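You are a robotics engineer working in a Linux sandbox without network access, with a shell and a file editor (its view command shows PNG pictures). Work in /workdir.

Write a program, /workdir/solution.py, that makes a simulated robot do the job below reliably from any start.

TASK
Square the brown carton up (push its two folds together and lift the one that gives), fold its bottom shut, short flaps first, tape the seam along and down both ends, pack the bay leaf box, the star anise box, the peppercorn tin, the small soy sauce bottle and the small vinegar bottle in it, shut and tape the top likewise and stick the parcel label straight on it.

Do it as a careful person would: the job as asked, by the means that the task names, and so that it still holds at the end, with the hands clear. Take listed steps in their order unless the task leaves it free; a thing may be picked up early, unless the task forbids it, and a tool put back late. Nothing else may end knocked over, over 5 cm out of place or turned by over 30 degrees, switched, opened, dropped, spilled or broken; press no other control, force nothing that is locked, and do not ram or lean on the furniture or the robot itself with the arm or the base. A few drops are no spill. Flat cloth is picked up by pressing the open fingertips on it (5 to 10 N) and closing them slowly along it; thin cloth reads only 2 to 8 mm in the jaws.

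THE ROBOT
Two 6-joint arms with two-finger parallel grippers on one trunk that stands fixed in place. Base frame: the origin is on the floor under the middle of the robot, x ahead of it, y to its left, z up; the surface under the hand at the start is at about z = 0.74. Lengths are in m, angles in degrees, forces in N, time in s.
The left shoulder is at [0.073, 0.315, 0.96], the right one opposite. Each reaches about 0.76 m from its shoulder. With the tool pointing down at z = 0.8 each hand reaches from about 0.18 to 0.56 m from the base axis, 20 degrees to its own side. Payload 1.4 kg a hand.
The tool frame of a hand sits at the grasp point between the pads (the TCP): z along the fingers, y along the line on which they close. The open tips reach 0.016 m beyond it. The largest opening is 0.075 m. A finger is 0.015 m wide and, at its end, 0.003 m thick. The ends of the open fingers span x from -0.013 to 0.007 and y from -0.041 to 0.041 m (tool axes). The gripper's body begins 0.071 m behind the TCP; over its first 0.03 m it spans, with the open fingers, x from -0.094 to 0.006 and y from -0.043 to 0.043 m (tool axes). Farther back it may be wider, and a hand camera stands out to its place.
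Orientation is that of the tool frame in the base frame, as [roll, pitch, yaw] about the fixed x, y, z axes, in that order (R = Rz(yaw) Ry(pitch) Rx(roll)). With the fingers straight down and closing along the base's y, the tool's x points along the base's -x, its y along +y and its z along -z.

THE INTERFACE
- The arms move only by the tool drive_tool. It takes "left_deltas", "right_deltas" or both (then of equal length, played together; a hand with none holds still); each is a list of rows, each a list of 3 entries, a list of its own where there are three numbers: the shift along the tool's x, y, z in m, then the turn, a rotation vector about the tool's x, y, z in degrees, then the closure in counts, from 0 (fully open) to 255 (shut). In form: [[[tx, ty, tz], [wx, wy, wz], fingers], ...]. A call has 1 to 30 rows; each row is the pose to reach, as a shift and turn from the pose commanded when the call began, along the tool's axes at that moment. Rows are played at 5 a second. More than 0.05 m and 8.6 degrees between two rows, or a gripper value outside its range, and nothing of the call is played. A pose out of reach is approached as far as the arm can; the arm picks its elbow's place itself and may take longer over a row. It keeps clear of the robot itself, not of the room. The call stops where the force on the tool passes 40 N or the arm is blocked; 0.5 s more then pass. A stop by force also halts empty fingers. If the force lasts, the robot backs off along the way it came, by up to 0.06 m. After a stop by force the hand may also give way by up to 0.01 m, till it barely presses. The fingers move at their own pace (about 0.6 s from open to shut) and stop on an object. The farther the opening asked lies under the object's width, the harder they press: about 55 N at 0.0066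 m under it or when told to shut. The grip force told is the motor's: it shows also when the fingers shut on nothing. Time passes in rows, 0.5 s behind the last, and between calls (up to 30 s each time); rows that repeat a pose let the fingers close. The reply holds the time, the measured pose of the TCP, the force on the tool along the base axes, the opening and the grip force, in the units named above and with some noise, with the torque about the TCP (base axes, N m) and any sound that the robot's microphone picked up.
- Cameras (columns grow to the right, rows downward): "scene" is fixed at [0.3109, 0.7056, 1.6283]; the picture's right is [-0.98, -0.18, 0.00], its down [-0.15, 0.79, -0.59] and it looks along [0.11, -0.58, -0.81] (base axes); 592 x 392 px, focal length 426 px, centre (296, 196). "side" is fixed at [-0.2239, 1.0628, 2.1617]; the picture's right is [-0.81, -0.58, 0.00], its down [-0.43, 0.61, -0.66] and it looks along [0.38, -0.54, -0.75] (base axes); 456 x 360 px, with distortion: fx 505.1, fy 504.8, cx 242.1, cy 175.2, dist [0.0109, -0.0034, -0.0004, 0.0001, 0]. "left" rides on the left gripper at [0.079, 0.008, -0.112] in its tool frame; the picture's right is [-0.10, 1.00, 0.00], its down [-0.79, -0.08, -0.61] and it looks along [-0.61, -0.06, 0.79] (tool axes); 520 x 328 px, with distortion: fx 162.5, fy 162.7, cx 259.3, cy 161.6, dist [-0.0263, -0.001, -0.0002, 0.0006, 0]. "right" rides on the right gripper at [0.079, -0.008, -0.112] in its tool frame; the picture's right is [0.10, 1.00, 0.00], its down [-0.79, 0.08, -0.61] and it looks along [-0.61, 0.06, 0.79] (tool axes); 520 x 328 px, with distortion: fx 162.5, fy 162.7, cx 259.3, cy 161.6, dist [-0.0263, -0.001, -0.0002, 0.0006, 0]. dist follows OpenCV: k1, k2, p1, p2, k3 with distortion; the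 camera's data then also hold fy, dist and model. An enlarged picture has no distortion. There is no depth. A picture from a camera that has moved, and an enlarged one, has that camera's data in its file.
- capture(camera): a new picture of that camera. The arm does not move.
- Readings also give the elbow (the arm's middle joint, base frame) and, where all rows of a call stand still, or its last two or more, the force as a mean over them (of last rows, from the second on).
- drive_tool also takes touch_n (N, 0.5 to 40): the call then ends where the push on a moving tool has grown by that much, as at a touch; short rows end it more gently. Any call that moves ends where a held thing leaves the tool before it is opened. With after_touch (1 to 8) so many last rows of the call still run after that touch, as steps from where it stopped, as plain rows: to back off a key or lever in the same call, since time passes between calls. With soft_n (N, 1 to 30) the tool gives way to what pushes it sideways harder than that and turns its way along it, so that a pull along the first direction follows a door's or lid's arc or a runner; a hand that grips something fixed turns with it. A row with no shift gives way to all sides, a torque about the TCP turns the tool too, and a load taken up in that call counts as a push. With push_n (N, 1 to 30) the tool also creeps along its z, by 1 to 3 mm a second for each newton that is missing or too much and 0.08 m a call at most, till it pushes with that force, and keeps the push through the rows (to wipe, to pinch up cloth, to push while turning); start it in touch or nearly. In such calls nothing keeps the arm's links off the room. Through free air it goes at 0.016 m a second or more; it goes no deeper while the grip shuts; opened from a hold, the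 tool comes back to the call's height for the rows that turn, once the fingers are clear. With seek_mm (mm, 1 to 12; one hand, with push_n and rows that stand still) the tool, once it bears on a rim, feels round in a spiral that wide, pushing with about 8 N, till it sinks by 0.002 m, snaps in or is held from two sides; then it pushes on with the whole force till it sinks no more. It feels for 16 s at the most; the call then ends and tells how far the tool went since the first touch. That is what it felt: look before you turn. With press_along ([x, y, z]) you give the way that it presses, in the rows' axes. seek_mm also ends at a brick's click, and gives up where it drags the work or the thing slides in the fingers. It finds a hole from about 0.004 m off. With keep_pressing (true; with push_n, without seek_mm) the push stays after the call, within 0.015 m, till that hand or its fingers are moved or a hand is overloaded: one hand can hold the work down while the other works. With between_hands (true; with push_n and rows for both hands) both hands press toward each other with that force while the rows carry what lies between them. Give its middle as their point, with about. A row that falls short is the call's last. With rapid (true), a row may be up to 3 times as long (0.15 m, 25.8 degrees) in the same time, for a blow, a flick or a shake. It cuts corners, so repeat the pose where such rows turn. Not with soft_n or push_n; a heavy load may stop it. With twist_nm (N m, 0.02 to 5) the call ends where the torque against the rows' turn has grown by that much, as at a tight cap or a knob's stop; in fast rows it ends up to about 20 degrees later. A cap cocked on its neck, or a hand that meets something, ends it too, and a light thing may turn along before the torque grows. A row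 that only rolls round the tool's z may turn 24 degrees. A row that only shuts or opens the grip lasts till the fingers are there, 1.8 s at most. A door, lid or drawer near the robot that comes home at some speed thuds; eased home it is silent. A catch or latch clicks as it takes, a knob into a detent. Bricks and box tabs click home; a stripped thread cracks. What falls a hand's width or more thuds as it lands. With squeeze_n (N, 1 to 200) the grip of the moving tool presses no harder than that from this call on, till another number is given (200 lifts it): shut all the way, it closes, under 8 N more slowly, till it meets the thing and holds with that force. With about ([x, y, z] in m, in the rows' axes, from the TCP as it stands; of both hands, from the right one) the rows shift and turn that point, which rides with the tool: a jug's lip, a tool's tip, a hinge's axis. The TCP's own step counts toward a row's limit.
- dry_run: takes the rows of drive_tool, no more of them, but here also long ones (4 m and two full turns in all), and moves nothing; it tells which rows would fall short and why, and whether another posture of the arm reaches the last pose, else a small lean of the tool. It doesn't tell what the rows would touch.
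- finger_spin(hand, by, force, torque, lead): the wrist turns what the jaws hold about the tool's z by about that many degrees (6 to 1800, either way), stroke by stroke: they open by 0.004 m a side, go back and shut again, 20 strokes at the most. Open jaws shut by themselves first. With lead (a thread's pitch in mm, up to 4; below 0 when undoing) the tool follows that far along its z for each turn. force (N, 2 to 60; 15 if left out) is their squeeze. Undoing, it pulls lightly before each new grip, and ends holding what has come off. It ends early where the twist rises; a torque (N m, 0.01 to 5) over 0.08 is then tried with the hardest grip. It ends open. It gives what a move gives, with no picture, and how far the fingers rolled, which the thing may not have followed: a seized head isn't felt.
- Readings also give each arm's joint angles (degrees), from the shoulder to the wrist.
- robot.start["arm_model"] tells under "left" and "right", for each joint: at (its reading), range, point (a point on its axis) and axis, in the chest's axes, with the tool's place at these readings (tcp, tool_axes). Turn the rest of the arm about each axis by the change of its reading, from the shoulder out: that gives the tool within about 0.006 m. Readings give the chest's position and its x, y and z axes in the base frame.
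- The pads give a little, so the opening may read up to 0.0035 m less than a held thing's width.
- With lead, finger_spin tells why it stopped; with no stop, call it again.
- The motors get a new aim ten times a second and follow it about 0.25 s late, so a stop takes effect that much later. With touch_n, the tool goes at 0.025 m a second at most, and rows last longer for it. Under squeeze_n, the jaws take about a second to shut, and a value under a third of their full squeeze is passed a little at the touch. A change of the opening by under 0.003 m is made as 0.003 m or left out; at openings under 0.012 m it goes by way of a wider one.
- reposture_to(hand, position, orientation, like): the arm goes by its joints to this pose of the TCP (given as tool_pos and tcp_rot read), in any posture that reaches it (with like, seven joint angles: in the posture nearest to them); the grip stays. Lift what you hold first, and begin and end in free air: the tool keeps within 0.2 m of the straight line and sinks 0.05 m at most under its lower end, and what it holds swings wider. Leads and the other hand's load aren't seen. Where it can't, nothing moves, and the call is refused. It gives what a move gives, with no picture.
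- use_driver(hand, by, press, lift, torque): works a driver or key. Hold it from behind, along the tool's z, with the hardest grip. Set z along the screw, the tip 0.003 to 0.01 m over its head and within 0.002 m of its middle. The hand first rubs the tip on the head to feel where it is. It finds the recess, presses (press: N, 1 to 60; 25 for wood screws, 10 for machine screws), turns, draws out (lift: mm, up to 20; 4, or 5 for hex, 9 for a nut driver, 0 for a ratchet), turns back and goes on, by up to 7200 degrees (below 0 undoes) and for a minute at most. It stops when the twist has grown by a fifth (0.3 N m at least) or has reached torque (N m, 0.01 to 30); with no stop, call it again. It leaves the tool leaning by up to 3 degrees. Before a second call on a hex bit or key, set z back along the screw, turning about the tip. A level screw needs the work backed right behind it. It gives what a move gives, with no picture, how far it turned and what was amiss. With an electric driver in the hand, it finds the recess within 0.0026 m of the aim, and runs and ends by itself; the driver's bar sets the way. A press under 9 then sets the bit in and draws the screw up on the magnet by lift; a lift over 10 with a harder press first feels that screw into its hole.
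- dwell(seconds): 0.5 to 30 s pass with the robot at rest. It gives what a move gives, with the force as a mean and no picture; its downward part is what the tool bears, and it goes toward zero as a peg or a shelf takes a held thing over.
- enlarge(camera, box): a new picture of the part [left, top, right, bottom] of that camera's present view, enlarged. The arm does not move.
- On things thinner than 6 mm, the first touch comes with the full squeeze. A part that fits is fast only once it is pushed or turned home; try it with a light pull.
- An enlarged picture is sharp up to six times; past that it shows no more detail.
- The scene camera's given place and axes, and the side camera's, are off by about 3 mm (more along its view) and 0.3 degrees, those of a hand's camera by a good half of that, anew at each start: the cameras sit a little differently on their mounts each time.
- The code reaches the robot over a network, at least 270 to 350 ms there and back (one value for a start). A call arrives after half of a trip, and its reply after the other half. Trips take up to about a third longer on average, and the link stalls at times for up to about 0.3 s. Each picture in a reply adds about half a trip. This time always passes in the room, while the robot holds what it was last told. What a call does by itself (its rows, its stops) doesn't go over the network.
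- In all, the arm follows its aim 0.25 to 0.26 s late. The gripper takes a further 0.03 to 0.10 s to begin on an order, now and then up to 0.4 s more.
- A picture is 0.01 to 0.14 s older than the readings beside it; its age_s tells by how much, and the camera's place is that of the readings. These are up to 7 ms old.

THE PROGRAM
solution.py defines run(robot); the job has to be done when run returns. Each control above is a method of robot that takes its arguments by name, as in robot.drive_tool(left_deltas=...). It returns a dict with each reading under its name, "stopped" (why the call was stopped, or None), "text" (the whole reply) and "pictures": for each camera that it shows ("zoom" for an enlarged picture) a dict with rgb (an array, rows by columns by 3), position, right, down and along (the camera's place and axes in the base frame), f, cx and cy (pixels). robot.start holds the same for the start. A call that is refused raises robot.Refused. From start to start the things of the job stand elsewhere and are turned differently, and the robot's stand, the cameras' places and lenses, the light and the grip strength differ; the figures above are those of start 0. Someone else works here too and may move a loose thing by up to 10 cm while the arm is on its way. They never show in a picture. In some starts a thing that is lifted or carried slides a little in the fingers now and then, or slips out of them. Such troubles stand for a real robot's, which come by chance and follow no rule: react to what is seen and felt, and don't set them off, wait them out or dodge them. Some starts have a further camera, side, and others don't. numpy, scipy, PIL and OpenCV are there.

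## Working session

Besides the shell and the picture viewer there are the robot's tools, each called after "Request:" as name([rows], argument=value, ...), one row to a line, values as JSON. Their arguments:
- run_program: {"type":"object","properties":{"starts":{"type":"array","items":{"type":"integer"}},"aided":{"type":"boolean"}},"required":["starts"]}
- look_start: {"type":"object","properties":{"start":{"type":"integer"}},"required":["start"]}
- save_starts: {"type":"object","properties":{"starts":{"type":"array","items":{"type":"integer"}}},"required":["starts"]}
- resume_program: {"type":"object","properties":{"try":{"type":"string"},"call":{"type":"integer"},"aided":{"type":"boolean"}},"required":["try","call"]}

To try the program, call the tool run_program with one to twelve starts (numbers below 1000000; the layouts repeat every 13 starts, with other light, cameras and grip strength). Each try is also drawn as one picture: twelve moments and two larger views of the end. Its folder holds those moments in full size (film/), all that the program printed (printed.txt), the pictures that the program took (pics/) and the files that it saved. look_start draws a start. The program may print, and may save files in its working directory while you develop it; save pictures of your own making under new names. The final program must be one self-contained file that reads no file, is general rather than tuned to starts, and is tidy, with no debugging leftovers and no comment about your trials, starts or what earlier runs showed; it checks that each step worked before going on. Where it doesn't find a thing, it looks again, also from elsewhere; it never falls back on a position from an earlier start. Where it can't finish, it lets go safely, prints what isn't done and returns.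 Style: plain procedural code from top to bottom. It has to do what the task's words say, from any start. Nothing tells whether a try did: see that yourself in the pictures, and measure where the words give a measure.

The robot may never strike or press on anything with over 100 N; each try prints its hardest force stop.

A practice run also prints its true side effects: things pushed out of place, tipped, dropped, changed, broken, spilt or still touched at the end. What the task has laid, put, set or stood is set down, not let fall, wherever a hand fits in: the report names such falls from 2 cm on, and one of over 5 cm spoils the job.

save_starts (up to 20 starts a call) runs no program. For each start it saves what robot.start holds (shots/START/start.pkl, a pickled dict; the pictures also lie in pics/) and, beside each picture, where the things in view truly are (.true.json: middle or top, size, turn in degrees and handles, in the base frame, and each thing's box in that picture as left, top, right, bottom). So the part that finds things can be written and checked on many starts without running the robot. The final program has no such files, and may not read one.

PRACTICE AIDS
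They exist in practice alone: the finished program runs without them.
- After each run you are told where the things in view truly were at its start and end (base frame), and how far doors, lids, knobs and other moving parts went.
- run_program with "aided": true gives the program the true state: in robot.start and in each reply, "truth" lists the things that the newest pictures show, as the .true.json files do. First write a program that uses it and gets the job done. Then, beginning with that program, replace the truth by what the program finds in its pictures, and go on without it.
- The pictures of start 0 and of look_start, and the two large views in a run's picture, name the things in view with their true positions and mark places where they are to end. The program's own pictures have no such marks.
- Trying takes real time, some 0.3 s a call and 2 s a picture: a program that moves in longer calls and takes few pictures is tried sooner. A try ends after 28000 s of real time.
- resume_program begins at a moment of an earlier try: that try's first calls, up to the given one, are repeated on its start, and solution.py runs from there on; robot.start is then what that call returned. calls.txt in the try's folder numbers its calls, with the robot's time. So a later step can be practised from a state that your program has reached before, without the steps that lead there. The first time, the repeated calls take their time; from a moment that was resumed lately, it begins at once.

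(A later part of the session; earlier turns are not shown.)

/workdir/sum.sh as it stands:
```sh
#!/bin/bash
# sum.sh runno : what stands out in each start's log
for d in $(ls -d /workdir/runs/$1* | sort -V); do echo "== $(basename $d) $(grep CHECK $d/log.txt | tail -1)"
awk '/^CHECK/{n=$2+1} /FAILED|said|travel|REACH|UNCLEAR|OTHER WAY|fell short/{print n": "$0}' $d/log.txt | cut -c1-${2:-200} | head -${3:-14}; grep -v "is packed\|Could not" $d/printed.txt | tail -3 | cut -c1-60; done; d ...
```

Request:
run_program(starts=[52,54,55,56,57,58,60,62,63,64], aided=true)

```text
start 52: the program ran to its end; ended at 202 s after 87 calls; force stops 0; side effects: none; picture: runs/103_start52/film.png
truly, at the start (base frame, m): brown carton middle [0.419, 0.047, 0.742], turned -91.0 degrees; bay leaf box middle [0.67, 0.404, 0.76], turned 139.0 degrees; brown carton inside top [0.375, 0.048, 0.818], turned -91.0 degrees; star anise box middle [0.585, 0.306, 0.764], turned 139.0 degrees; peppercorn tin middle [0.497, 0.33, 0.772], turned 139.0 degrees; small soy sauce bottle middle [0.633, 0.49, 0.784], turned 139.0 degrees; small vinegar bottle middle [0.564, 0.41, 0.784], turned 139.0 degrees; parcel label middle [0.461, -0.459, 0.815], turned -94.0 degrees; label feeder middle [0.487, -0.461, 0.777], turned -94.0 degrees; red tape gun middle [0.469, -0.287, 0.769], turned -4.0 degrees; brown carton right bottom flap middle [0.33, -0.136, 0.744], turned to -0.0 degrees (shut 90.0, open 0.0); brown carton back bottom flap middle [0.327, -0.101, 0.751], turned to 0.0 degrees (shut 90.0, open 0.0); brown carton back wall middle [0.416, -0.103, 0.751], turned to 178.0 degrees (shut 90.0, open 0.0); brown carton back top flap middle [0.504, -0.105, 0.751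], turned to 0.0 degrees (shut 90.0, open 0.0)
truly, at the end (base frame, m): brown carton middle [0.419, 0.047, 0.742], turned -91.0 degrees; bay leaf box middle [0.67, 0.404, 0.76], turned 139.0 degrees; brown carton inside top [0.375, 0.048, 0.818], turned -91.0 degrees; star anise box middle [0.585, 0.306, 0.764], turned 139.0 degrees; peppercorn tin middle [0.497, 0.33, 0.772], turned 139.0 degrees; small soy sauce bottle middle [0.633, 0.49, 0.784], turned 139.0 degrees; small vinegar bottle middle [0.564, 0.41, 0.784], turned 139.0 degrees; parcel label middle [0.461, -0.459, 0.815], turned -94.0 degrees; brown carton left wall middle [0.42, 0.082, 0.748], turned to 2.0 degrees (shut 90.0, open 0.0); brown carton left bottom flap middle [0.335, 0.084, 0.748], turned to 0.0 degrees (shut 90.0, open 0.0); brown carton left top flap middle [0.505, 0.08, 0.748], turned to 0.0 degrees (shut 90.0, open 0.0); brown carton back wall middle [0.416, -0.103, 0.751], turned to 178.0 degrees (shut 90.0, open 0.0); brown carton front bottom flap middle [0.331, 0.049, 0.742], turned to 0.0 degrees (shut 90.0, open 0.0); brown carton front top flap middle [0.508, 0.045, 0.742], turned to 0.0 degrees (shut 90.0, open 0.0); brown carton back top flap middle [0.504, -0.105, 0.751], turned to 0.0 degrees (shut 90.0, open 0.0); brown carton back bottom flap middle [0.327, -0.101, 0.751], turned to 0.0 degrees (shut 90.0, open 0.0)
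truly, parts that move: brown carton right bottom flap turns from 90 (shut) to 0 (open) degrees: -0 at the start, -0 to -0 on the way, -0 at the end; brown carton back bottom flap turns from 90 (shut) to 0 (open) degrees: 0 at the start, 0 to 0 on the way, 0 at the end; brown carton back wall turns from 90 (shut) to 0 (open) degrees: 178 at the start, 178 to 178 on the way, 178 at the end; brown carton back top flap turns from 90 (shut) to 0 (open) degrees: 0 at the start, 0 to 0 on the way, 0 at the end; brown carton left bottom flap turns from 90 (shut) to 0 (open) degrees: 0 at the start, 0 to 0 on the way, 0 at the end; brown carton left wall turns from 90 (shut) to 0 (open) degrees: 2 at the start, 2 to 2 on the way, 2 at the end; brown carton front bottom flap turns from 90 (shut) to 0 (open) degrees: 0 at the start, 0 to 0 on the way, 0 at the end; brown carton left top flap turns from 90 (shut) to 0 (open) degrees: 0 at the start, 0 to 0 on the way, 0 at the end
Could not square the carton up: the carton is not to be seen.
Could not square the carton up: the carton is not to be seen.
Not done: square the carton up; stand the carton on its top flaps; fold its bottom flaps; tape its bottom; turn it over; pack the goods; fold its top flaps; tape its top; move it off the tape gun's place; lay the label on it; press the label on; put the tape gun back.

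start 54: the program ran to its end; ended at 1555 s after 762 calls; force stops 0; side effects: none; picture: runs/103_start54/film.png
truly, at the start (base frame, m): bay leaf box middle [0.653, 0.414, 0.76], turned 132.0 degrees; brown carton inside top [0.465, 0.1, 0.818], turned -90.0 degrees; star anise box middle [0.556, 0.327, 0.764], turned 132.0 degrees; peppercorn tin middle [0.472, 0.36, 0.772], turned 132.0 degrees; small soy sauce bottle middle [0.625, 0.503, 0.784], turned 132.0 degrees; small vinegar bottle middle [0.548, 0.433, 0.784], turned 132.0 degrees; parcel label middle [0.477, -0.403, 0.815], turned -99.0 degrees; brown carton back bottom flap middle [0.421, -0.05, 0.751], turned to 0.0 degrees (shut 90.0, open 0.0); brown carton front bottom flap middle [0.421, 0.1, 0.742], turned to 0.0 degrees (shut 90.0, open 0.0); brown carton left bottom flap middle [0.425, 0.135, 0.748], turned to 0.0 degrees (shut 90.0, open 0.0); brown carton back wall middle [0.51, -0.05, 0.751], turned to 178.0 degrees (shut 90.0, open 0.0); brown carton right wall middle [0.51, -0.085, 0.744], turned to 2.0 degrees (shut 90.0, open 0.0); brown carton left wall middle [0.51, 0.135, 0.748], turned to 2.0 degrees (shut 90.0, open 0.0); goods tray middle [0.576, 0.402, 0.746], turned 132.0 degrees; brown carton back top flap middle [0.599, -0.05, 0.751], turned to 0.0 degrees (shut 90.0, open 0.0); brown carton right top flap middle [0.595, -0.085, 0.744], turned to -0.0 degrees (shut 90.0, open 0.0)
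truly, at the end (base frame, m): bay leaf box middle [0.391, 0.007, 0.803], turned 43.0 degrees; brown carton inside top [0.338, 0.028, 0.748], turned 133.0 degrees; star anise box middle [0.402, 0.004, 0.767], turned 44.0 degrees; peppercorn tin middle [0.358, -0.054, 0.775], turned 137.0 degrees; small soy sauce bottle middle [0.316, 0.012, 0.784], turned 63.0 degrees; small vinegar bottle middle [0.347, 0.056, 0.784], turned -39.0 degrees; parcel label middle [0.477, -0.403, 0.815], turned -99.0 degrees; brown carton left top flap middle [0.387, -0.025, 0.841], turned to 87.8 degrees (shut 90.0, open 0.0); label feeder middle [0.502, -0.407, 0.777], turned -99.0 degrees; brown carton left wall middle [0.414, -0.052, 0.792], turned to 89.0 degrees (shut 90.0, open 0.0); brown carton back top flap middle [0.37, 0.062, 0.866], turned to 53.3 degrees (shut 90.0, open 0.0); brown carton front top flap middle [0.304, -0.004, 0.867], turned to 52.0 degrees (shut 90.0, open 0.0); brown carton left bottom flap middle [0.387, -0.025, 0.745], turned to 89.7 degrees (shut 90.0, open 0.0); brown carton back wall middle [0.392, 0.083, 0.792], turned to 91.0 degrees (shut 90.0, open 0.0); carton leaflet middle [0.822, -0.033, 0.873], turned -92.0 degrees; brown carton back bottom flap middle [0.364, 0.057, 0.742], turned to 90.0 degrees (shut 90.0, open 0.0)
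truly, parts that move: brown carton back bottom flap turns from 90 (shut) to 0 (open) degrees: 0 at the start, -3.1 to 90.3 on the way, 90 at the end; brown carton front bottom flap turns from 90 (shut) to 0 (open) degrees: 0 at the start, -4.1 to 90.3 on the way, 90 at the end; brown carton left bottom flap turns from 90 (shut) to 0 (open) degrees: 0 at the start, -0.6 to 143.8 on the way, 89.7 at the end; brown carton back wall turns from 90 (shut) to 0 (open) degrees: 178 at the start, 51.1 to 178 on the way, 91 at the end; brown carton right wall turns from 90 (shut) to 0 (open) degrees: 2 at the start, 2 to 128.9 on the way, 89 at the end; brown carton left wall turns from 90 (shut) to 0 (open) degrees: 2 at the start, 2 to 128.9 on the way, 89 at the end; brown carton back top flap turns from 90 (shut) to 0 (open) degrees: 0 at the start, -0.4 to 90.3 on the way, 53.3 at the end; brown carton right top flap turns from 90 (shut) to 0 (open) degrees: -0 at the start, -1.4 to 152.7 on the way, 92.3 at the end
Could not tape its top: the tape gun does not get over the carton's edge.
Could not tape its top: the carton is not to be seen as it should stand.
Not done: tape its top; move it off the tape gun's place; lay the label on it; press the label on; put the tape gun back.

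start 55: the program ran to its end; ended at 1255 s after 615 calls; force stops 0; side effects: small soy sauce bottle was let fall 3 cm into its place; picture: runs/103_start55/film.png
truly, at the start (base frame, m): bay leaf box middle [0.612, 0.527, 0.76], turned 118.0 degrees; brown carton inside top [0.365, 0.2, 0.818], turned -90.0 degrees; star anise box middle [0.497, 0.467, 0.764], turned 118.0 degrees; peppercorn tin middle [0.423, 0.521, 0.772], turned 118.0 degrees; small soy sauce bottle middle [0.609, 0.62, 0.784], turned 118.0 degrees; small vinegar bottle middle [0.516, 0.571, 0.784], turned 118.0 degrees; parcel label middle [0.444, -0.31, 0.815], turned -90.0 degrees; brown carton back bottom flap middle [0.321, 0.05, 0.751], turned to 0.0 degrees (shut 90.0, open 0.0); brown carton back wall middle [0.41, 0.05, 0.751], turned to 178.0 degrees (shut 90.0, open 0.0); brown carton front bottom flap middle [0.321, 0.2, 0.742], turned to 0.0 degrees (shut 90.0, open 0.0); brown carton left bottom flap middle [0.325, 0.235, 0.748], turned to 0.0 degrees (shut 90.0, open 0.0); brown carton back top flap middle [0.499, 0.05, 0.751], turned to 0.0 degrees (shut 90.0, open 0.0); brown carton left wall middle [0.41, 0.235, 0.748], turned to 2.0 degrees (shut 90.0, open 0.0); red tape gun middle [0.43, -0.16, 0.769], turned 0.0 degrees; brown carton front top flap middle [0.499, 0.2, 0.742], turned to 0.0 degrees (shut 90.0, open 0.0); brown carton left top flap middle [0.495, 0.235, 0.748], turned to 0.0 degrees (shut 90.0, open 0.0)
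truly, at the end (base frame, m): brown carton middle [0.267, 0.074, 0.792], turned 109.0 degrees; bay leaf box middle [0.374, 0.087, 0.787], turned 20.0 degrees; brown carton inside top [0.339, 0.1, 0.748], turned 109.0 degrees; star anise box middle [0.391, 0.036, 0.767], turned 20.0 degrees; peppercorn tin middle [0.32, 0.019, 0.775], turned 84.0 degrees; small soy sauce bottle middle [0.595, 0.606, 0.785], turned 110.0 degrees; small vinegar bottle middle [0.358, 0.122, 0.786], turned 95.0 degrees; parcel label middle [0.444, -0.31, 0.815], turned -90.0 degrees; goods tray middle [0.535, 0.534, 0.746], turned 118.0 degrees; red tape gun middle [0.299, -0.441, 0.769], turned 28.0 degrees; soy sauce cruet middle [0.7, 0.88, 0.91], turned -90.0 degrees; label feeder middle [0.47, -0.31, 0.777], turned -90.0 degrees; brown carton left top flap middle [0.377, -0.006, 0.877], turned to -0.6 degrees (shut 90.0, open 0.0); brass nozzle middle [0.72, 0.89, 0.692], turned -90.0 degrees; cruet tray middle [0.79, 0.93, 0.869], turned -90.0 degrees; green pourer middle [0.7, 0.985, 0.889], turned -90.0 degrees
truly, parts that move: brown carton back bottom flap turns from 90 (shut) to 0 (open) degrees: 0 at the start, -1.7 to 90.3 on the way, 90.1 at the end; brown carton back wall turns from 90 (shut) to 0 (open) degrees: 178 at the start, 45 to 178 on the way, 90.1 at the end; brown carton front bottom flap turns from 90 (shut) to 0 (open) degrees: 0 at the start, -0.3 to 90.4 on the way, 90.1 at the end; brown carton left bottom flap turns from 90 (shut) to 0 (open) degrees: 0 at the start, -1.1 to 153 on the way, 89.8 at the end; brown carton back top flap turns from 90 (shut) to 0 (open) degrees: 0 at the start, 0 to 2 on the way, 0.5 at the end; brown carton left wall turns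 from 90 (shut) to 0 (open) degrees: 2 at the start, 2 to 135 on the way, 89.9 at the end; brown carton front top flap turns from 90 (shut) to 0 (open) degrees: 0 at the start, -1.9 to 11.6 on the way, 1.1 at the end; brown carton left top flap turns from 90 (shut) to 0 (open) degrees: 0 at the start, -0.7 to 1.1 on the way, -0.6 at the end
Could not pack the goods: the arm stopped in row 7 (left hand): the held thing left the tool; the commanded pose is now the measured one.
Could not pack the goods: the arm stopped in row 6 (left hand): the held thing left the tool; the commanded pose is now the measured one.
Not done: pack the goods; fold its top flaps; tape its top; move it off the tape gun's place; lay the label on it; press the label on; put the tape gun back.

start 56: the program ran to its end; ended at 1780 s after 941 calls; force stops 0; side effects: none; picture: runs/103_start56/film.png
truly, at the start (base frame, m): brown carton middle [0.389, 0.051, 0.742], turned -87.0 degrees; bay leaf box middle [0.619, 0.267, 0.76], turned 63.0 degrees; brown carton inside top [0.345, 0.049, 0.818], turned -87.0 degrees; star anise box middle [0.503, 0.326, 0.764], turned 63.0 degrees; peppercorn tin middle [0.505, 0.417, 0.772], turned 63.0 degrees; small soy sauce bottle middle [0.693, 0.324, 0.784], turned 63.0 degrees; small vinegar bottle middle [0.599, 0.371, 0.784], turned 63.0 degrees; parcel label middle [0.423, -0.459, 0.815], turned -91.0 degrees; brown carton back bottom flap middle [0.308, -0.103, 0.751], turned to 0.0 degrees (shut 90.0, open 0.0); brown carton front bottom flap middle [0.3, 0.046, 0.742], turned to 0.0 degrees (shut 90.0, open 0.0); brown carton left bottom flap middle [0.303, 0.082, 0.748], turned to 0.0 degrees (shut 90.0,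 open 0.0); brown carton back wall middle [0.396, -0.099, 0.751], turned to 178.0 degrees (shut 90.0, open 0.0); brown carton left wall middle [0.388, 0.086, 0.748], turned to 2.0 degrees (shut 90.0, open 0.0); brown carton back top flap middle [0.485, -0.095, 0.751], turned to 0.0 degrees (shut 90.0, open 0.0); brown carton front top flap middle [0.478, 0.055, 0.742], turned to 0.0 degrees (shut 90.0, open 0.0); brown carton left top flap middle [0.472, 0.09, 0.748], turned to 0.0 degrees (shut 90.0, open 0.0)
truly, at the end (base frame, m): brown carton middle [0.385, -0.2, 0.792], turned 125.0 degrees; bay leaf box middle [0.502, -0.186, 0.803], turned 35.0 degrees; brown carton inside top [0.448, -0.156, 0.748], turned 125.0 degrees; star anise box middle [0.506, -0.189, 0.767], turned 36.0 degrees; peppercorn tin middle [0.453, -0.238, 0.775], turned 58.0 degrees; small soy sauce bottle middle [0.42, -0.164, 0.784], turned 51.0 degrees; small vinegar bottle middle [0.461, -0.129, 0.784], turned -153.0 degrees; parcel label middle [0.423, -0.459, 0.815], turned -91.0 degrees; brown carton left top flap middle [0.49, -0.216, 0.841], turned to 86.9 degrees (shut 90.0, open 0.0); brown carton left wall middle [0.512, -0.247, 0.792], turned to 89.7 degrees (shut 90.0, open 0.0); brown carton back top flap middle [0.486, -0.129, 0.867], turned to 51.8 degrees (shut 90.0, open 0.0); brown carton front top flap middle [0.406, -0.186, 0.871], turned to 42.4 degrees (shut 90.0, open 0.0); brown carton left bottom flap middle [0.49, -0.216, 0.745], turned to 89.7 degrees (shut 90.0, open 0.0); brown carton back wall middle [0.51, -0.111, 0.792], turned to 90.3 degrees (shut 90.0, open 0.0); label feeder middle [0.449, -0.46, 0.777], turned -91.0 degrees; carton leaflet middle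 [0.715, -0.057, 0.873], turned -95.0 degrees
truly, parts that move: brown carton back bottom flap turns from 90 (shut) to 0 (open) degrees: 0 at the start, -1.6 to 90.3 on the way, 90 at the end; brown carton front bottom flap turns from 90 (shut) to 0 (open) degrees: 0 at the start, -0.2 to 90.3 on the way, 90 at the end; brown carton left bottom flap turns from 90 (shut) to 0 (open) degrees: 0 at the start, -0.3 to 145.6 on the way, 89.7 at the end; brown carton back wall turns from 90 (shut) to 0 (open) degrees: 178 at the start, 45 to 178 on the way, 90.3 at the end; brown carton left wall turns from 90 (shut) to 0 (open) degrees: 2 at the start, 2 to 135 on the way, 89.7 at the end; brown carton back top flap turns from 90 (shut) to 0 (open) degrees: 0 at the start, -1 to 90.4 on the way, 51.8 at the end; brown carton front top flap turns from 90 (shut) to 0 (open) degrees: 0 at the start, -1.5 to 90.3 on the way, 42.4 at the end; brown carton left top flap turns from 90 (shut) to 0 (open) degrees: 0 at the start, -2.6 to 101.2 on the way, 86.9 at the end
Could not tape its top: the tape does not lie all along the seam.
Could not tape its top: the tape does not lie all along the seam.
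Not done: tape its top; move it off the tape gun's place; lay the label on it; press the label on; put the tape gun back.

start 57: the program ran to its end; ended at 1860 s after 965 calls; force stops 0; side effects: none; picture: runs/103_start57/film.png
truly, at the start (base frame, m): brown carton middle [0.398, 0.0, 0.742], turned -98.0 degrees; bay leaf box middle [0.588, 0.371, 0.76], turned 159.0 degrees; brown carton inside top [0.354, 0.007, 0.818], turned -98.0 degrees; star anise box middle [0.542, 0.25, 0.764], turned 159.0 degrees; peppercorn tin middle [0.451, 0.241, 0.772], turned 159.0 degrees; small soy sauce bottle middle [0.523, 0.438, 0.784], turned 159.0 degrees; small vinegar bottle middle [0.486, 0.34, 0.784], turned 159.0 degrees; parcel label middle [0.444, -0.51, 0.815], turned -90.0 degrees; brown carton back bottom flap middle [0.289, -0.135, 0.751], turned to 0.0 degrees (shut 90.0, open 0.0); brown carton front bottom flap middle [0.31, 0.013, 0.742], turned to 0.0 degrees (shut 90.0, open 0.0); brown carton back wall middle [0.377, -0.148, 0.751], turned to 178.0 degrees (shut 90.0, open 0.0); brown carton left bottom flap middle [0.319, 0.047, 0.748], turned to 0.0 degrees (shut 90.0, open 0.0); brown carton left wall middle [0.403, 0.035, 0.748], turned to 2.0 degrees (shut 90.0, open 0.0); brown carton back top flap middle [0.465, -0.161, 0.751], turned to 0.0 degrees (shut 90.0, open 0.0); brown carton front top flap middle [0.486, -0.012, 0.742], turned to 0.0 degrees (shut 90.0, open 0.0); brown carton left top flap middle [0.487, 0.023, 0.748], turned to 0.0 degrees (shut 90.0, open 0.0)
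truly, at the end (base frame, m): brown carton middle [0.481, -0.19, 0.792], turned -160.0 degrees; bay leaf box middle [0.499, -0.074, 0.803], turned 109.0 degrees; brown carton inside top [0.455, -0.118, 0.748], turned -160.0 degrees; star anise box middle [0.506, -0.068, 0.767], turned 110.0 degrees; peppercorn tin middle [0.54, -0.132, 0.775], turned -154.0 degrees; small soy sauce bottle middle [0.459, -0.143, 0.784], turned -96.0 degrees; small vinegar bottle middle [0.433, -0.098, 0.784], turned 71.0 degrees; parcel label middle [0.468, -0.153, 0.845], turned -70.0 degrees; brown carton right top flap middle [0.385, -0.143, 0.837], turned to 93.6 degrees (shut 90.0, open 0.0); red tape gun middle [0.409, -0.347, 0.769], turned 1.0 degrees; brown carton right wall middle [0.349, -0.156, 0.792], turned to 89.5 degrees (shut 90.0, open 0.0); brown carton front top flap middle [0.468, -0.154, 0.843], turned to 90.1 degrees (shut 90.0, open 0.0); brown carton back top flap middle [0.441, -0.082, 0.843], turned to 90.1 degrees (shut 90.0, open 0.0); label feeder middle [0.47, -0.51, 0.777], turned -90.0 degrees; goods tray middle [0.526, 0.325, 0.746], turned 159.0 degrees; brown carton front bottom flap middle [0.468, -0.154, 0.742], turned to 89.9 degrees (shut 90.0, open 0.0)
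truly, parts that move: brown carton back bottom flap turns from 90 (shut) to 0 (open) degrees: 0 at the start, -2.5 to 90.1 on the way, 89.9 at the end; brown carton front bottom flap turns from 90 (shut) to 0 (open) degrees: 0 at the start, -1.5 to 90.3 on the way, 89.9 at the end; brown carton back wall turns from 90 (shut) to 0 (open) degrees: 178 at the start, 45 to 178 on the way, 90.5 at the end; brown carton left bottom flap turns from 90 (shut) to 0 (open) degrees: 0 at the start, 0 to 151.5 on the way, 89.7 at the end; brown carton left wall turns from 90 (shut) to 0 (open) degrees: 2 at the start, 2 to 135 on the way, 89.5 at the end; brown carton back top flap turns from 90 (shut) to 0 (open) degrees: 0 at the start, -1.8 to 90.3 on the way, 90.1 at the end; brown carton front top flap turns from 90 (shut) to 0 (open) degrees: 0 at the start, -0.3 to 90.3 on the way, 90.1 at the end; brown carton left top flap turns from 90 (shut) to 0 (open) degrees: 0 at the start, -1.5 to 104.2 on the way, 89.8 at the end
Could not tape its top: the tape gun does not get over the carton's edge.
The carton is packed, taped and labelled.

start 58: the program ran to its end; ended at 1916 s after 1040 calls; force stops 0; side effects: padala label is still touched; picture: runs/103_start58/film.png
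truly, at the start (base frame, m): brown carton middle [0.407, -0.001, 0.742], turned -88.0 degrees; bay leaf box middle [0.612, 0.324, 0.76], turned 118.0 degrees; brown carton inside top [0.362, -0.002, 0.818], turned -88.0 degrees; star anise box middle [0.497, 0.263, 0.764], turned 118.0 degrees; peppercorn tin middle [0.423, 0.316, 0.772], turned 118.0 degrees; small soy sauce bottle middle [0.608, 0.417, 0.784], turned 118.0 degrees; small vinegar bottle middle [0.515, 0.368, 0.784], turned 118.0 degrees; parcel label middle [0.418, -0.51, 0.815], turned -83.0 degrees; label feeder middle [0.444, -0.507, 0.777], turned -83.0 degrees; red tape gun middle [0.421, -0.321, 0.769], turned -2.0 degrees; brown carton back bottom flap middle [0.324, -0.154, 0.751], turned to 0.0 degrees (shut 90.0, open 0.0); brown carton back wall middle [0.412, -0.151, 0.751], turned to 178.0 degrees (shut 90.0, open 0.0); brown carton back top flap middle [0.501, -0.147, 0.751], turned to 0.0 degrees (shut 90.0, open 0.0); goods tray middle [0.535, 0.33, 0.746], turned 118.0 degrees
truly, at the end (base frame, m): brown carton middle [0.42, -0.033, 0.792], turned 172.0 degrees; bay leaf box middle [0.487, 0.062, 0.803], turned 82.0 degrees; brown carton inside top [0.431, 0.043, 0.748], turned 172.0 degrees; star anise box middle [0.498, 0.063, 0.767], turned 83.0 degrees; peppercorn tin middle [0.503, -0.01, 0.775], turned 164.0 degrees; small soy sauce bottle middle [0.425, 0.017, 0.784], turned -179.0 degrees; small vinegar bottle middle [0.424, 0.069, 0.784], turned -143.0 degrees; parcel label middle [0.273, -0.341, 0.937], turned 0.0 degrees; brown carton right top flap middle [0.358, 0.053, 0.837], turned to 93.1 degrees (shut 90.0, open 0.0); label feeder middle [0.444, -0.507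, 0.777], turned -83.0 degrees; brown carton back top flap middle [0.437, 0.081, 0.843], turned to 90.0 degrees (shut 90.0, open 0.0); brown carton back wall middle [0.442, 0.119, 0.793], turned to 90.2 degrees (shut 90.0, open 0.0); brown carton right wall middle [0.321, 0.059, 0.792], turned to 89.8 degrees (shut 90.0, open 0.0); goods tray middle [0.535, 0.33, 0.746], turned 118.0 degrees; red tape gun middle [0.292, -0.622, 0.769], turned 11.0 degrees; brown carton front top flap middle [0.426, 0.004, 0.843], turned to 90.0 degrees (shut 90.0, open 0.0)
truly, parts that move: brown carton back bottom flap turns from 90 (shut) to 0 (open) degrees: 0 at the start, -1.5 to 90.3 on the way, 89.9 at the end; brown carton back wall turns from 90 (shut) to 0 (open) degrees: 178 at the start, 45 to 178 on the way, 90.2 at the end; brown carton back top flap turns from 90 (shut) to 0 (open) degrees: 0 at the start, -0.2 to 90.3 on the way, 90 at the end; brown carton front bottom flap turns from 90 (shut) to 0 (open) degrees: 0 at the start, -0.2 to 90.3 on the way, 89.9 at the end; brown carton left bottom flap turns from 90 (shut) to 0 (open) degrees: 0 at the start, -0.1 to 150.9 on the way, 89.7 at the end; brown carton left wall turns from 90 (shut) to 0 (open) degrees: 2 at the start, 2 to 135 on the way, 89.8 at the end; brown carton left top flap turns from 90 (shut) to 0 (open) degrees: 0 at the start, -1.8 to 104.2 on the way, 89.7 at the end; brown carton right wall turns from 90 (shut) to 0 (open) degrees: 2 at the start, 2 to 135 on the way, 89.8 at the end
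Could not turn it over: the carton is not to be seen as it should stand.
Could not press the label on: the label does not lie straight on the carton.
Could not press the label on: the label does not lie straight on the carton.
Not done: press the label on; put the tape gun back.

start 60: the program ran to its end; ended at 1842 s after 932 calls; force stops 0; side effects: none; picture: runs/103_start60/film.png
truly, at the start (base frame, m): brown carton middle [0.41, 0.2, 0.742], turned -90.0 degrees; bay leaf box middle [0.483, 0.465, 0.76], turned 18.0 degrees; brown carton inside top [0.365, 0.2, 0.818], turned -90.0 degrees; star anise box middle [0.443, 0.589, 0.764], turned 18.0 degrees; peppercorn tin middle [0.509, 0.652, 0.772], turned 18.0 degrees; small soy sauce bottle middle [0.575, 0.452, 0.784], turned 18.0 degrees; small vinegar bottle middle [0.543, 0.553, 0.784], turned 18.0 degrees; parcel label middle [0.389, -0.308, 0.815], turned -101.0 degrees; brown carton back bottom flap middle [0.321, 0.05, 0.751], turned to 0.0 degrees (shut 90.0, open 0.0); brown carton back wall middle [0.41, 0.05, 0.751], turned to 178.0 degrees (shut 90.0, open 0.0); red tape gun middle [0.409, -0.12, 0.769], turned -7.0 degrees; brown carton front bottom flap middle [0.321, 0.2, 0.742], turned to 0.0 degrees (shut 90.0, open 0.0); brown carton back top flap middle [0.499, 0.05, 0.751], turned to 0.0 degrees (shut 90.0, open 0.0); brown carton left bottom flap middle [0.325, 0.235, 0.748], turned to 0.0 degrees (shut 90.0, open 0.0); brown carton left wall middle [0.41, 0.235, 0.748], turned to 2.0 degrees (shut 90.0, open 0.0); brown carton front top flap middle [0.499, 0.2, 0.742], turned to 0.0 degrees (shut 90.0, open 0.0)
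truly, at the end (base frame, m): brown carton middle [0.433, 0.034, 0.792], turned 166.0 degrees; bay leaf box middle [0.508, 0.124, 0.763], turned -103.0 degrees; brown carton inside top [0.452, 0.108, 0.748], turned 166.0 degrees; star anise box middle [0.515, 0.118, 0.799], turned -104.0 degrees; peppercorn tin middle [0.509, 0.043, 0.775], turned -6.0 degrees; small soy sauce bottle middle [0.444, 0.135, 0.784], turned 69.0 degrees; small vinegar bottle middle [0.437, 0.082, 0.784], turned 53.0 degrees; parcel label middle [0.44, 0.078, 0.845], turned -104.0 degrees; label feeder middle [0.414, -0.313, 0.777], turned -101.0 degrees; brown carton right top flap middle [0.38, 0.127, 0.838], turned to 91.6 degrees (shut 90.0, open 0.0); brown carton right wall middle [0.343, 0.136, 0.792], turned to 89.6 degrees (shut 90.0, open 0.0); brown carton back top flap middle [0.461, 0.146, 0.843], turned to 90.1 degrees (shut 90.0, open 0.0); brown carton back wall middle [0.47, 0.183, 0.793], turned to 90.4 degrees (shut 90.0, open 0.0); brown carton front top flap middle [0.442, 0.071, 0.843], turned to 90.1 degrees (shut 90.0, open 0.0); red tape gun middle [0.405, -0.121, 0.769], turned -7.0 degrees; brown carton left top flap middle [0.523, 0.09, 0.839], turned to 89.8 degrees (shut 90.0, open 0.0)
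truly, parts that move: brown carton back bottom flap turns from 90 (shut) to 0 (open) degrees: 0 at the start, -1.9 to 90.3 on the way, 90 at the end; brown carton back wall turns from 90 (shut) to 0 (open) degrees: 178 at the start, 46.1 to 178 on the way, 90.4 at the end; brown carton front bottom flap turns from 90 (shut) to 0 (open) degrees: 0 at the start, -1 to 90.3 on the way, 90 at the end; brown carton back top flap turns from 90 (shut) to 0 (open) degrees: 0 at the start, -0.2 to 90.3 on the way, 90.1 at the end; brown carton left bottom flap turns from 90 (shut) to 0 (open) degrees: 0 at the start, -0.1 to 153.1 on the way, 89.7 at the end; brown carton left wall turns from 90 (shut) to 0 (open) degrees: 2 at the start, 2 to 133.9 on the way, 89.6 at the end; brown carton front top flap turns from 90 (shut) to 0 (open) degrees: 0 at the start, -1.4 to 90.3 on the way, 90.1 at the end; brown carton left top flap turns from 90 (shut) to 0 (open) degrees: 0 at the start, -1.7 to 104.2 on the way, 89.8 at the end
The carton is packed, taped and labelled.

start 62: the program ran to its end; ended at 1753 s after 859 calls; force stops 0; side effects: none; picture: runs/103_start62/film.png
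truly, at the start (base frame, m): brown carton middle [0.41, 0.05, 0.742], turned -90.0 degrees; bay leaf box middle [0.439, 0.399, 0.76], turned 177.0 degrees; brown carton inside top [0.365, 0.05, 0.818], turned -90.0 degrees; star anise box middle [0.433, 0.269, 0.764], turned 177.0 degrees; peppercorn tin middle [0.349, 0.233, 0.772], turned 177.0 degrees; small soy sauce bottle middle [0.357, 0.443, 0.784], turned 177.0 degrees; small vinegar bottle middle [0.352, 0.338, 0.784], turned 177.0 degrees; parcel label middle [0.445, -0.462, 0.815], turned -86.0 degrees; brown carton back bottom flap middle [0.321, -0.1, 0.751], turned to 0.0 degrees (shut 90.0, open 0.0); brown carton right bottom flap middle [0.325, -0.135, 0.744], turned to -0.0 degrees (shut 90.0, open 0.0); brown carton front bottom flap middle [0.321, 0.05, 0.742], turned to 0.0 degrees (shut 90.0, open 0.0); brown carton back wall middle [0.41, -0.1, 0.751], turned to 178.0 degrees (shut 90.0, open 0.0); brown carton left bottom flap middle [0.325, 0.085, 0.748], turned to 0.0 degrees (shut 90.0, open 0.0); brown carton right wall middle [0.41, -0.135, 0.744], turned to 2.0 degrees (shut 90.0, open 0.0); brown carton left wall middle [0.41, 0.085, 0.748], turned to 2.0 degrees (shut 90.0, open 0.0); brown carton back top flap middle [0.499, -0.1, 0.751], turned to 0.0 degrees (shut 90.0, open 0.0)
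truly, at the end (base frame, m): brown carton middle [0.48, -0.183, 0.792], turned -173.0 degrees; bay leaf box middle [0.52, -0.07, 0.803], turned 97.0 degrees; brown carton inside top [0.471, -0.107, 0.748], turned -173.0 degrees; star anise box middle [0.529, -0.065, 0.767], turned -82.0 degrees; peppercorn tin middle [0.541, -0.138, 0.775], turned 160.0 degrees; small soy sauce bottle middle [0.465, -0.133, 0.784], turned -111.0 degrees; small vinegar bottle middle [0.456, -0.082, 0.784], turned -87.0 degrees; parcel label middle [0.471, -0.135, 0.845], turned -86.0 degrees; goods tray middle [0.394, 0.336, 0.746], turned 177.0 degrees; red tape gun middle [0.427, -0.299, 0.769], turned 0.0 degrees; brown carton right top flap middle [0.397, -0.115, 0.838], turned to 92.4 degrees (shut 90.0, open 0.0); brown carton right wall middle [0.36, -0.12, 0.792], turned to 89.6 degrees (shut 90.0, open 0.0); brown carton front top flap middle [0.476, -0.145, 0.843], turned to 90.1 degrees (shut 90.0, open 0.0); label feeder middle [0.471, -0.461, 0.777], turned -86.0 degrees; brown carton right bottom flap middle [0.397, -0.115, 0.746], turned to 89.7 degrees (shut 90.0, open 0.0); brown carton back top flap middle [0.466, -0.069, 0.843], turned to 90.1 degrees (shut 90.0, open 0.0)
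truly, parts that move: brown carton back bottom flap turns from 90 (shut) to 0 (open) degrees: 0 at the start, -1.8 to 90.3 on the way, 89.9 at the end; brown carton right bottom flap turns from 90 (shut) to 0 (open) degrees: -0 at the start, -0.3 to 110.9 on the way, 89.7 at the end; brown carton front bottom flap turns from 90 (shut) to 0 (open) degrees: 0 at the start, 0 to 90.3 on the way, 89.9 at the end; brown carton back wall turns from 90 (shut) to 0 (open) degrees: 178 at the start, 45 to 178 on the way, 90.4 at the end; brown carton left bottom flap turns from 90 (shut) to 0 (open) degrees: 0 at the start, -0.2 to 145.7 on the way, 89.7 at the end; brown carton right wall turns from 90 (shut) to 0 (open) degrees: 2 at the start, 2 to 135 on the way, 89.6 at the end; brown carton left wall turns from 90 (shut) to 0 (open) degrees: 2 at the start, 2 to 135 on the way, 89.6 at the end; brown carton back top flap turns from 90 (shut) to 0 (open) degrees: 0 at the start, -0.5 to 90.3 on the way, 90.1 at the end
The carton is packed, taped and labelled.

start 63: the program ran to its end; ended at 1725 s after 860 calls; force stops 0; side effects: none; picture: runs/103_start63/film.png
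truly, at the start (base frame, m): brown carton middle [0.46, 0.15, 0.742], turned -90.0 degrees; bay leaf box middle [0.403, 0.52, 0.76], turned -93.0 degrees; brown carton inside top [0.415, 0.15, 0.818], turned -90.0 degrees; star anise box middle [0.533, 0.513, 0.764], turned -93.0 degrees; peppercorn tin middle [0.568, 0.429, 0.772], turned -93.0 degrees; small soy sauce bottle middle [0.358, 0.439, 0.784], turned -93.0 degrees; small vinegar bottle middle [0.463, 0.433, 0.784], turned -93.0 degrees; parcel label middle [0.484, -0.368, 0.815], turned -76.0 degrees; brown carton back bottom flap middle [0.371, 0.0, 0.751], turned to 0.0 degrees (shut 90.0, open 0.0); brown carton front bottom flap middle [0.371, 0.15, 0.742], turned to 0.0 degrees (shut 90.0, open 0.0); brown carton back wall middle [0.46, 0.0, 0.751], turned to 178.0 degrees (shut 90.0, open 0.0); brown carton left bottom flap middle [0.375, 0.185, 0.748], turned to 0.0 degrees (shut 90.0, open 0.0); goods tray middle [0.466, 0.475, 0.746], turned -93.0 degrees; brown carton left wall middle [0.46, 0.185, 0.748], turned to 2.0 degrees (shut 90.0, open 0.0); red tape gun middle [0.452, -0.18, 0.769], turned -1.0 degrees; brown carton back top flap middle [0.549, 0.0, 0.751], turned to 0.0 degrees (shut 90.0, open 0.0)
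truly, at the end (base frame, m): brown carton middle [0.459, -0.081, 0.792], turned 169.0 degrees; star anise box middle [0.537, 0.008, 0.799], turned -102.0 degrees; peppercorn tin middle [0.536, -0.066, 0.775], turned -164.0 degrees; small soy sauce bottle middle [0.465, 0.021, 0.784], turned -30.0 degrees; small vinegar bottle middle [0.464, -0.031, 0.784], turned 134.0 degrees; parcel label middle [0.46, -0.04, 0.845], turned -104.0 degrees; label feeder middle [0.509, -0.362, 0.777], turned -76.0 degrees; red tape gun middle [0.45, -0.18, 0.769], turned -1.0 degrees; goods tray middle [0.466, 0.475, 0.746], turned -93.0 degrees; brown carton right top flap middle [0.4, 0.009, 0.837], turned to 93.5 degrees (shut 90.0, open 0.0); brown carton front top flap middle [0.466, -0.043, 0.843], turned to 90.1 degrees (shut 90.0, open 0.0); brown carton right wall middle [0.363, 0.015, 0.792], turned to 89.5 degrees (shut 90.0, open 0.0); brown carton back top flap middle [0.479, 0.033, 0.843], turned to 90.1 degrees (shut 90.0, open 0.0); brown carton back wall middle [0.486, 0.07, 0.792], turned to 90.5 degrees (shut 90.0, open 0.0); brown carton front bottom flap middle [0.466, -0.043, 0.742], turned to 90.0 degrees (shut 90.0, open 0.0); brown carton back bottom flap middle [0.479, 0.033, 0.742], turned to 90.0 degrees (shut 90.0, open 0.0)
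truly, parts that move: brown carton back bottom flap turns from 90 (shut) to 0 (open) degrees: 0 at the start, -1.9 to 90.3 on the way, 90 at the end; brown carton front bottom flap turns from 90 (shut) to 0 (open) degrees: 0 at the start, 0 to 90.3 on the way, 90 at the end; brown carton back wall turns from 90 (shut) to 0 (open) degrees: 178 at the start, 45 to 178 on the way, 90.5 at the end; brown carton left bottom flap turns from 90 (shut) to 0 (open) degrees: 0 at the start, -0.4 to 155.9 on the way, 89.7 at the end; brown carton left wall turns from 90 (shut) to 0 (open) degrees: 2 at the start, 2 to 135 on the way, 89.5 at the end; brown carton back top flap turns from 90 (shut) to 0 (open) degrees: 0 at the start, -0.4 to 90.3 on the way, 90.1 at the end; brown carton left top flap turns from 90 (shut) to 0 (open) degrees: 0 at the start, -1.5 to 104.4 on the way, 89.8 at the end; brown carton front top flap turns from 90 (shut) to 0 (open) degrees: 0 at the start, -1 to 90.4 on the way, 90.1 at the end
The carton is packed, taped and labelled.

start 64: the program ran to its end; ended at 1832 s after 977 calls; force stops 0; side effects: none; picture: runs/103_start64/film.png
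truly, at the start (base frame, m): brown carton middle [0.506, 0.055, 0.742], turned -101.0 degrees; bay leaf box middle [0.535, 0.319, 0.76], turned 48.0 degrees; brown carton inside top [0.462, 0.064, 0.818], turned -101.0 degrees; star anise box middle [0.439, 0.406, 0.764], turned 48.0 degrees; peppercorn tin middle [0.464, 0.494, 0.772], turned 48.0 degrees; small soy sauce bottle middle [0.621, 0.354, 0.784], turned 48.0 degrees; small vinegar bottle middle [0.543, 0.425, 0.784], turned 48.0 degrees; parcel label middle [0.494, -0.46, 0.815], turned -90.0 degrees; brown carton back bottom flap middle [0.39, -0.074, 0.751], turned to 0.0 degrees (shut 90.0, open 0.0); brown carton right bottom flap middle [0.387, -0.109, 0.744], turned to -0.0 degrees (shut 90.0, open 0.0); brown carton front bottom flap middle [0.419, 0.073, 0.742], turned to 0.0 degrees (shut 90.0, open 0.0); brown carton back wall middle [0.477, -0.092, 0.751], turned to 178.0 degrees (shut 90.0, open 0.0); brown carton left bottom flap middle [0.43, 0.107, 0.748], turned to 0.0 degrees (shut 90.0, open 0.0); brown carton right wall middle [0.47, -0.126, 0.744], turned to 2.0 degrees (shut 90.0, open 0.0); brown carton left wall middle [0.513, 0.09, 0.748], turned to 2.0 degrees (shut 90.0, open 0.0); brown carton back top flap middle [0.564, -0.109, 0.751], turned to 0.0 degrees (shut 90.0, open 0.0)
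truly, at the end (base frame, m): brown carton middle [0.458, -0.153, 0.792], turned 165.0 degrees; bay leaf box middle [0.538, -0.067, 0.803], turned 75.0 degrees; brown carton inside top [0.478, -0.079, 0.748], turned 165.0 degrees; star anise box middle [0.544, -0.068, 0.767], turned 75.0 degrees; peppercorn tin middle [0.535, -0.141, 0.775], turned 81.0 degrees; small vinegar bottle middle [0.471, -0.051, 0.786], turned 118.0 degrees; parcel label middle [0.474, -0.118, 0.845], turned -108.0 degrees; red tape gun middle [0.446, -0.283, 0.769], turned -5.0 degrees; brown carton front top flap middle [0.468, -0.116, 0.843], turned to 90.1 degrees (shut 90.0, open 0.0); brown carton right top flap middle [0.407, -0.059, 0.836], turned to 94.1 degrees (shut 90.0, open 0.0); goods tray middle [0.515, 0.394, 0.746], turned 48.0 degrees; brown carton right wall middle [0.37, -0.049, 0.792], turned to 89.5 degrees (shut 90.0, open 0.0); label feeder middle [0.52, -0.46, 0.777], turned -90.0 degrees; brown carton front bottom flap middle [0.468, -0.116, 0.742], turned to 89.9 degrees (shut 90.0, open 0.0); brown carton right bottom flap middle [0.407, -0.059, 0.746], turned to 89.7 degrees (shut 90.0, open 0.0); brown carton back top flap middle [0.487, -0.041, 0.843], turned to 90.1 degrees (shut 90.0, open 0.0)
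truly, parts that move: brown carton back bottom flap turns from 90 (shut) to 0 (open) degrees: 0 at the start, -1.8 to 90.3 on the way, 89.9 at the end; brown carton right bottom flap turns from 90 (shut) to 0 (open) degrees: -0 at the start, -1 to 111.2 on the way, 89.7 at the end; brown carton front bottom flap turns from 90 (shut) to 0 (open) degrees: 0 at the start, -0.3 to 90.3 on the way, 89.9 at the end; brown carton back wall turns from 90 (shut) to 0 (open) degrees: 178 at the start, 45 to 178 on the way, 90.5 at the end; brown carton left bottom flap turns from 90 (shut) to 0 (open) degrees: 0 at the start, -0.4 to 146.9 on the way, 89.7 at the end; brown carton right wall turns from 90 (shut) to 0 (open) degrees: 2 at the start, 2 to 135 on the way, 89.5 at the end; brown carton left wall turns from 90 (shut) to 0 (open) degrees: 2 at the start, 2 to 135 on the way, 89.5 at the end; brown carton back top flap turns from 90 (shut) to 0 (open) degrees: 0 at the start, -0.7 to 90.3 on the way, 90.1 at the end
The carton is packed, taped and labelled.
```

```bash
cd /workdir; ./sum.sh 103 220 16; grep -H "NO SIDE" runs/103*/log.txt
```

```text
== 103_start52 CHECK 1 lay the tape gun ready t=127.5 cpu=43 05:55 281MB
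2: FAILED the carton is not to be seen [' ground, height, force = feel_table(), 0.0085, 18', ' File "solution.py", line 1440, in feel_table', ' ~~~~~~~~~~~~~^^', ' if look_again("carton"):', ' File "solution.py", line 11
2: FAILED the carton is not to be seen [' ground, height, force = feel_table(), 0.0085, 18', ' File "solution.py", line 1440, in feel_table', ' ~~~~~~~~~~~~~^^', ' if look_again("carton"):', ' File "solution.py", line 11
Not done: square the carton up; stand the carton on its top 
== 103_start54 CHECK 8 fold its top flaps t=1371.9 cpu=116 06:26 316MB
2: carton [524 -34] moved [21 -20] 4 0.13/1.00/343 miss [4 4] -1 UNCLEAR
3: carton [405 -174] moved [-116 -139] 6 sh=-13 0.13/0.28/276 miss [34 -21] -0 UNCLEAR
9: REACH ['left hand out of reach, approached as far as the arm can: row 9 (row 9: the arm would meet the other arm; short by 0.005 m and 1.0 degrees)'] [(array([30., 61., 59., 26., 63., -5.]), array([30., 59., 59., 25.,
9: REACH ['left hand out of reach, approached as far as the arm can: row 1 (row 1: the arm would meet the other arm; short by 0.008 m and 1.0 degrees)'] [(array([31., 67., 56., 34., 66., -6.]), array([30., 59., 59., 25.,
9: FAILED the tape gun does not get over the carton's edge ['Traceback (most recent call last):', ' step()', ' File "solution.py", line 1955, in tape_seam', ' ~~~~~~~~~^^', ' raise Trouble("the tape gun does not get over
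9: carton [393 -39] moved [-141 117] 2 0.05/0.16/257 0.07/0.54/323 miss [62 -66] -0 UNCLEAR OTHER WAY
9: carton [393 -39] moved [-141 117] 2 0.05/0.17/491 0.07/0.55/605 miss [62 -67] -0 UNCLEAR OTHER WAY
9: carton [395 -39] moved [-140 117] 1 0.04/0.21/719 0.07/0.46/639 miss [63 -66] 1 UNCLEAR OTHER WAY
9: FAILED the carton is not to be seen as it should stand ['Traceback (most recent call last):', ' find_carton()', ' File "solution.py", line 1285, in find_carton']
Not done: tape its top; move it off the tape gun's place; la
== 103_start55 CHECK 6 turn it over t=965.5 cpu=93 06:16 281MB
: travel right room 0.16 4
7: said 1207.4 stopped in row 7 (left hand): the held thing left the tool; the commanded pose is now the measured one
7: FAILED the arm stopped in row 7 (left hand): the held thing left the tool; the commanded pose is now the measured one [' File "solution.py", line 2235, in pack_good', ' ~~~~~~~~~^^^^^^^^^^^^^^^^^^^^^^^^', ' return go(
7: said 1254.3 stopped in row 6 (left hand): the held thing left the tool; the commanded pose is now the measured one
7: FAILED the arm stopped in row 6 (left hand): the held thing left the tool; the commanded pose is now the measured one [' File "solution.py", line 2235, in pack_good', ' ~~~~~~~~~^^^^^^^^^^^^^^^^^^^^^^^^', ' return go(
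Not done: pack the goods; fold its top flaps; tape its top; 
== 103_start56 CHECK 8 fold its top flaps t=1394.9 cpu=118 06:27 295MB
6: REACH ["right hand out of reach, approached as far as the arm can: row 1 (row 1: the arm can't take that pose from this posture; short by 0.0 m and 4.0 degrees)"] [(array([8., 40., 85., 46., 50., 101.]), array([8., 37
9: carton [445 -157] moved [-3 0] 0 0.14/0.47/462 0.22/0.51/521 miss [-1 3] -0 OTHER WAY
9: FAILED the tape does not lie all along the seam ['Traceback (most recent call last):', ' step()', ' File "solution.py", line 1962, in tape_seam']
9: carton [445 -157] moved [-1 -1] 0 0.14/0.47/461 0.22/0.49/520 miss [-1 3] -0 OTHER WAY
9: FAILED the tape does not lie all along the seam ['Traceback (most recent call last):', ' step()', ' File "solution.py", line 1962, in tape_seam']
Not done: tape its top; move it off the tape gun's place; la
== 103_start57 CHECK 13 put the tape gun back t=1859.8 cpu=126 06:41 281MB
9: REACH ['right hand out of reach, approached as far as the arm can: row 1 (row 1: the arm would meet the other arm; short by 0.003 m and 0.0 degrees)'] [(array([70., 4., 134., -46., 130., -43.]), array([69., 3., 136., 
9: REACH ['right hand out of reach, approached as far as the arm can: row 1 (row 1: the arm would meet the other arm; short by 0.01 m and 0.0 degrees)'] [(array([71., 5., 133., -45., 131., -43.]), array([69., 3., 136., -
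9: REACH ['right hand out of reach, approached as far as the arm can: row 1 (row 1: the arm would meet the other arm; short by 0.008 m and 0.0 degrees)'] [(array([73., 6., 131., -45., 133., -42.]), array([69., 3., 136., 
9: REACH ['right hand out of reach, approached as far as the arm can: row 1 (row 1: the arm would meet the other arm; short by 0.01 m and 1.0 degrees)'] [(array([76., 8., 127., -45., 137., -45.]), array([69., 3., 136., -
9: REACH ['right hand out of reach, approached as far as the arm can: row 1 (row 1: the arm would meet the other arm; short by 0.01 m and 0.0 degrees)'] [(array([82., 12., 121., -42., 142., -44.]), array([69., 3., 136., 
9: FAILED the tape gun does not get over the carton's edge ['Traceback (most recent call last):', ' step()', ' File "solution.py", line 1955, in tape_seam', ' ~~~~~~~~~^^', ' raise Trouble("the tape gun does not get over
9: said 1414.4 heard: snap
9: REACH ['right hand out of reach, approached as far as the arm can: row 1 (row 1: the arm would meet the other arm; short by 0.011 m and 1.0 degrees)'] [(array([72., 3., 134., -48., 132., -46.]), array([70., 3., 137., 
9: REACH ['right hand out of reach, approached as far as the arm can: row 1 (row 1: the arm would meet the other arm; short by 0.012 m and 0.0 degrees)'] [(array([77., 8., 129., -46., 137., -45.]), array([70., 3., 137., 
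9: REACH ["right hand out of reach, approached as far as the arm can: row 18 (row 18: the arm can't take that pose from this posture; short by 0.008 m and 3.0 degrees)"] [(array([-10., 46., 53., 62., 35., -96.]), array([
== 103_start58 CHECK 11 lay the label on it t=1731.5 cpu=148 06:36 446MB
6: carton [447 -48] moved [7 -13] 1 0.09/0.46/338 0.05/0.05/393 miss [-6 -4] 2 UNCLEAR
6: carton [447 -48] moved [7 -13] 1 0.10/0.44/611 0.05/0.05/715 miss [-6 -4] 2 UNCLEAR
6: carton [447 -48] moved [7 -13] 1 0.07/0.06/788 0.04/0.07/898 miss [-3 59] 18 UNCLEAR
6: FAILED the carton is not to be seen as it should stand [' step()', ' File "solution.py", line 2102, in turn_over', ' ~~~~~~~~~~^^^^^^^^^^', ' find_carton()', ' File "solution.py", line 1285, in find_carton']
12: FAILED the label does not lie straight on the carton ['Traceback (most recent call last):', ' step()', ' File "solution.py", line 2425, in press_label']
12: FAILED the label does not lie straight on the carton ['Traceback (most recent call last):', ' step()', ' File "solution.py", line 2425, in press_label']
Not done: press the label on; put the tape gun back.
== 103_start60 CHECK 13 put the tape gun back t=1842.2 cpu=122 06:38 281MB
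== 103_start62 CHECK 13 put the tape gun back t=1752.4 cpu=124 06:36 281MB
9: REACH ['right hand out of reach, approached as far as the arm can: row 3 (row 3: the arm would meet the other arm; short by 0.005 m and 1.0 degrees)'] [(array([69., 2., 134., -44., 126., -48.]), array([69., 3., 136., 
9: REACH ['right hand out of reach, approached as far as the arm can: row 1 (row 1: the arm would meet the other arm; short by 0.007 m and 0.0 degrees)'] [(array([73., 5., 131., -43., 130., -47.]), array([69., 3., 136., 
== 103_start63 CHECK 13 put the tape gun back t=1724.7 cpu=131 06:35 281MB
: travel left room 0.13 4
== 103_start64 CHECK 13 put the tape gun back t=1831.4 cpu=141 06:39 304MB
06:51:35
runs/103_start52/log.txt:NO SIDE
runs/103_start54/log.txt:NO SIDE
runs/103_start55/log.txt:NO SIDE
runs/103_start57/log.txt:NO SIDE
runs/103_start60/log.txt:NO SIDE
runs/103_start62/log.txt:NO SIDE
runs/103_start63/log.txt:NO SIDE
```

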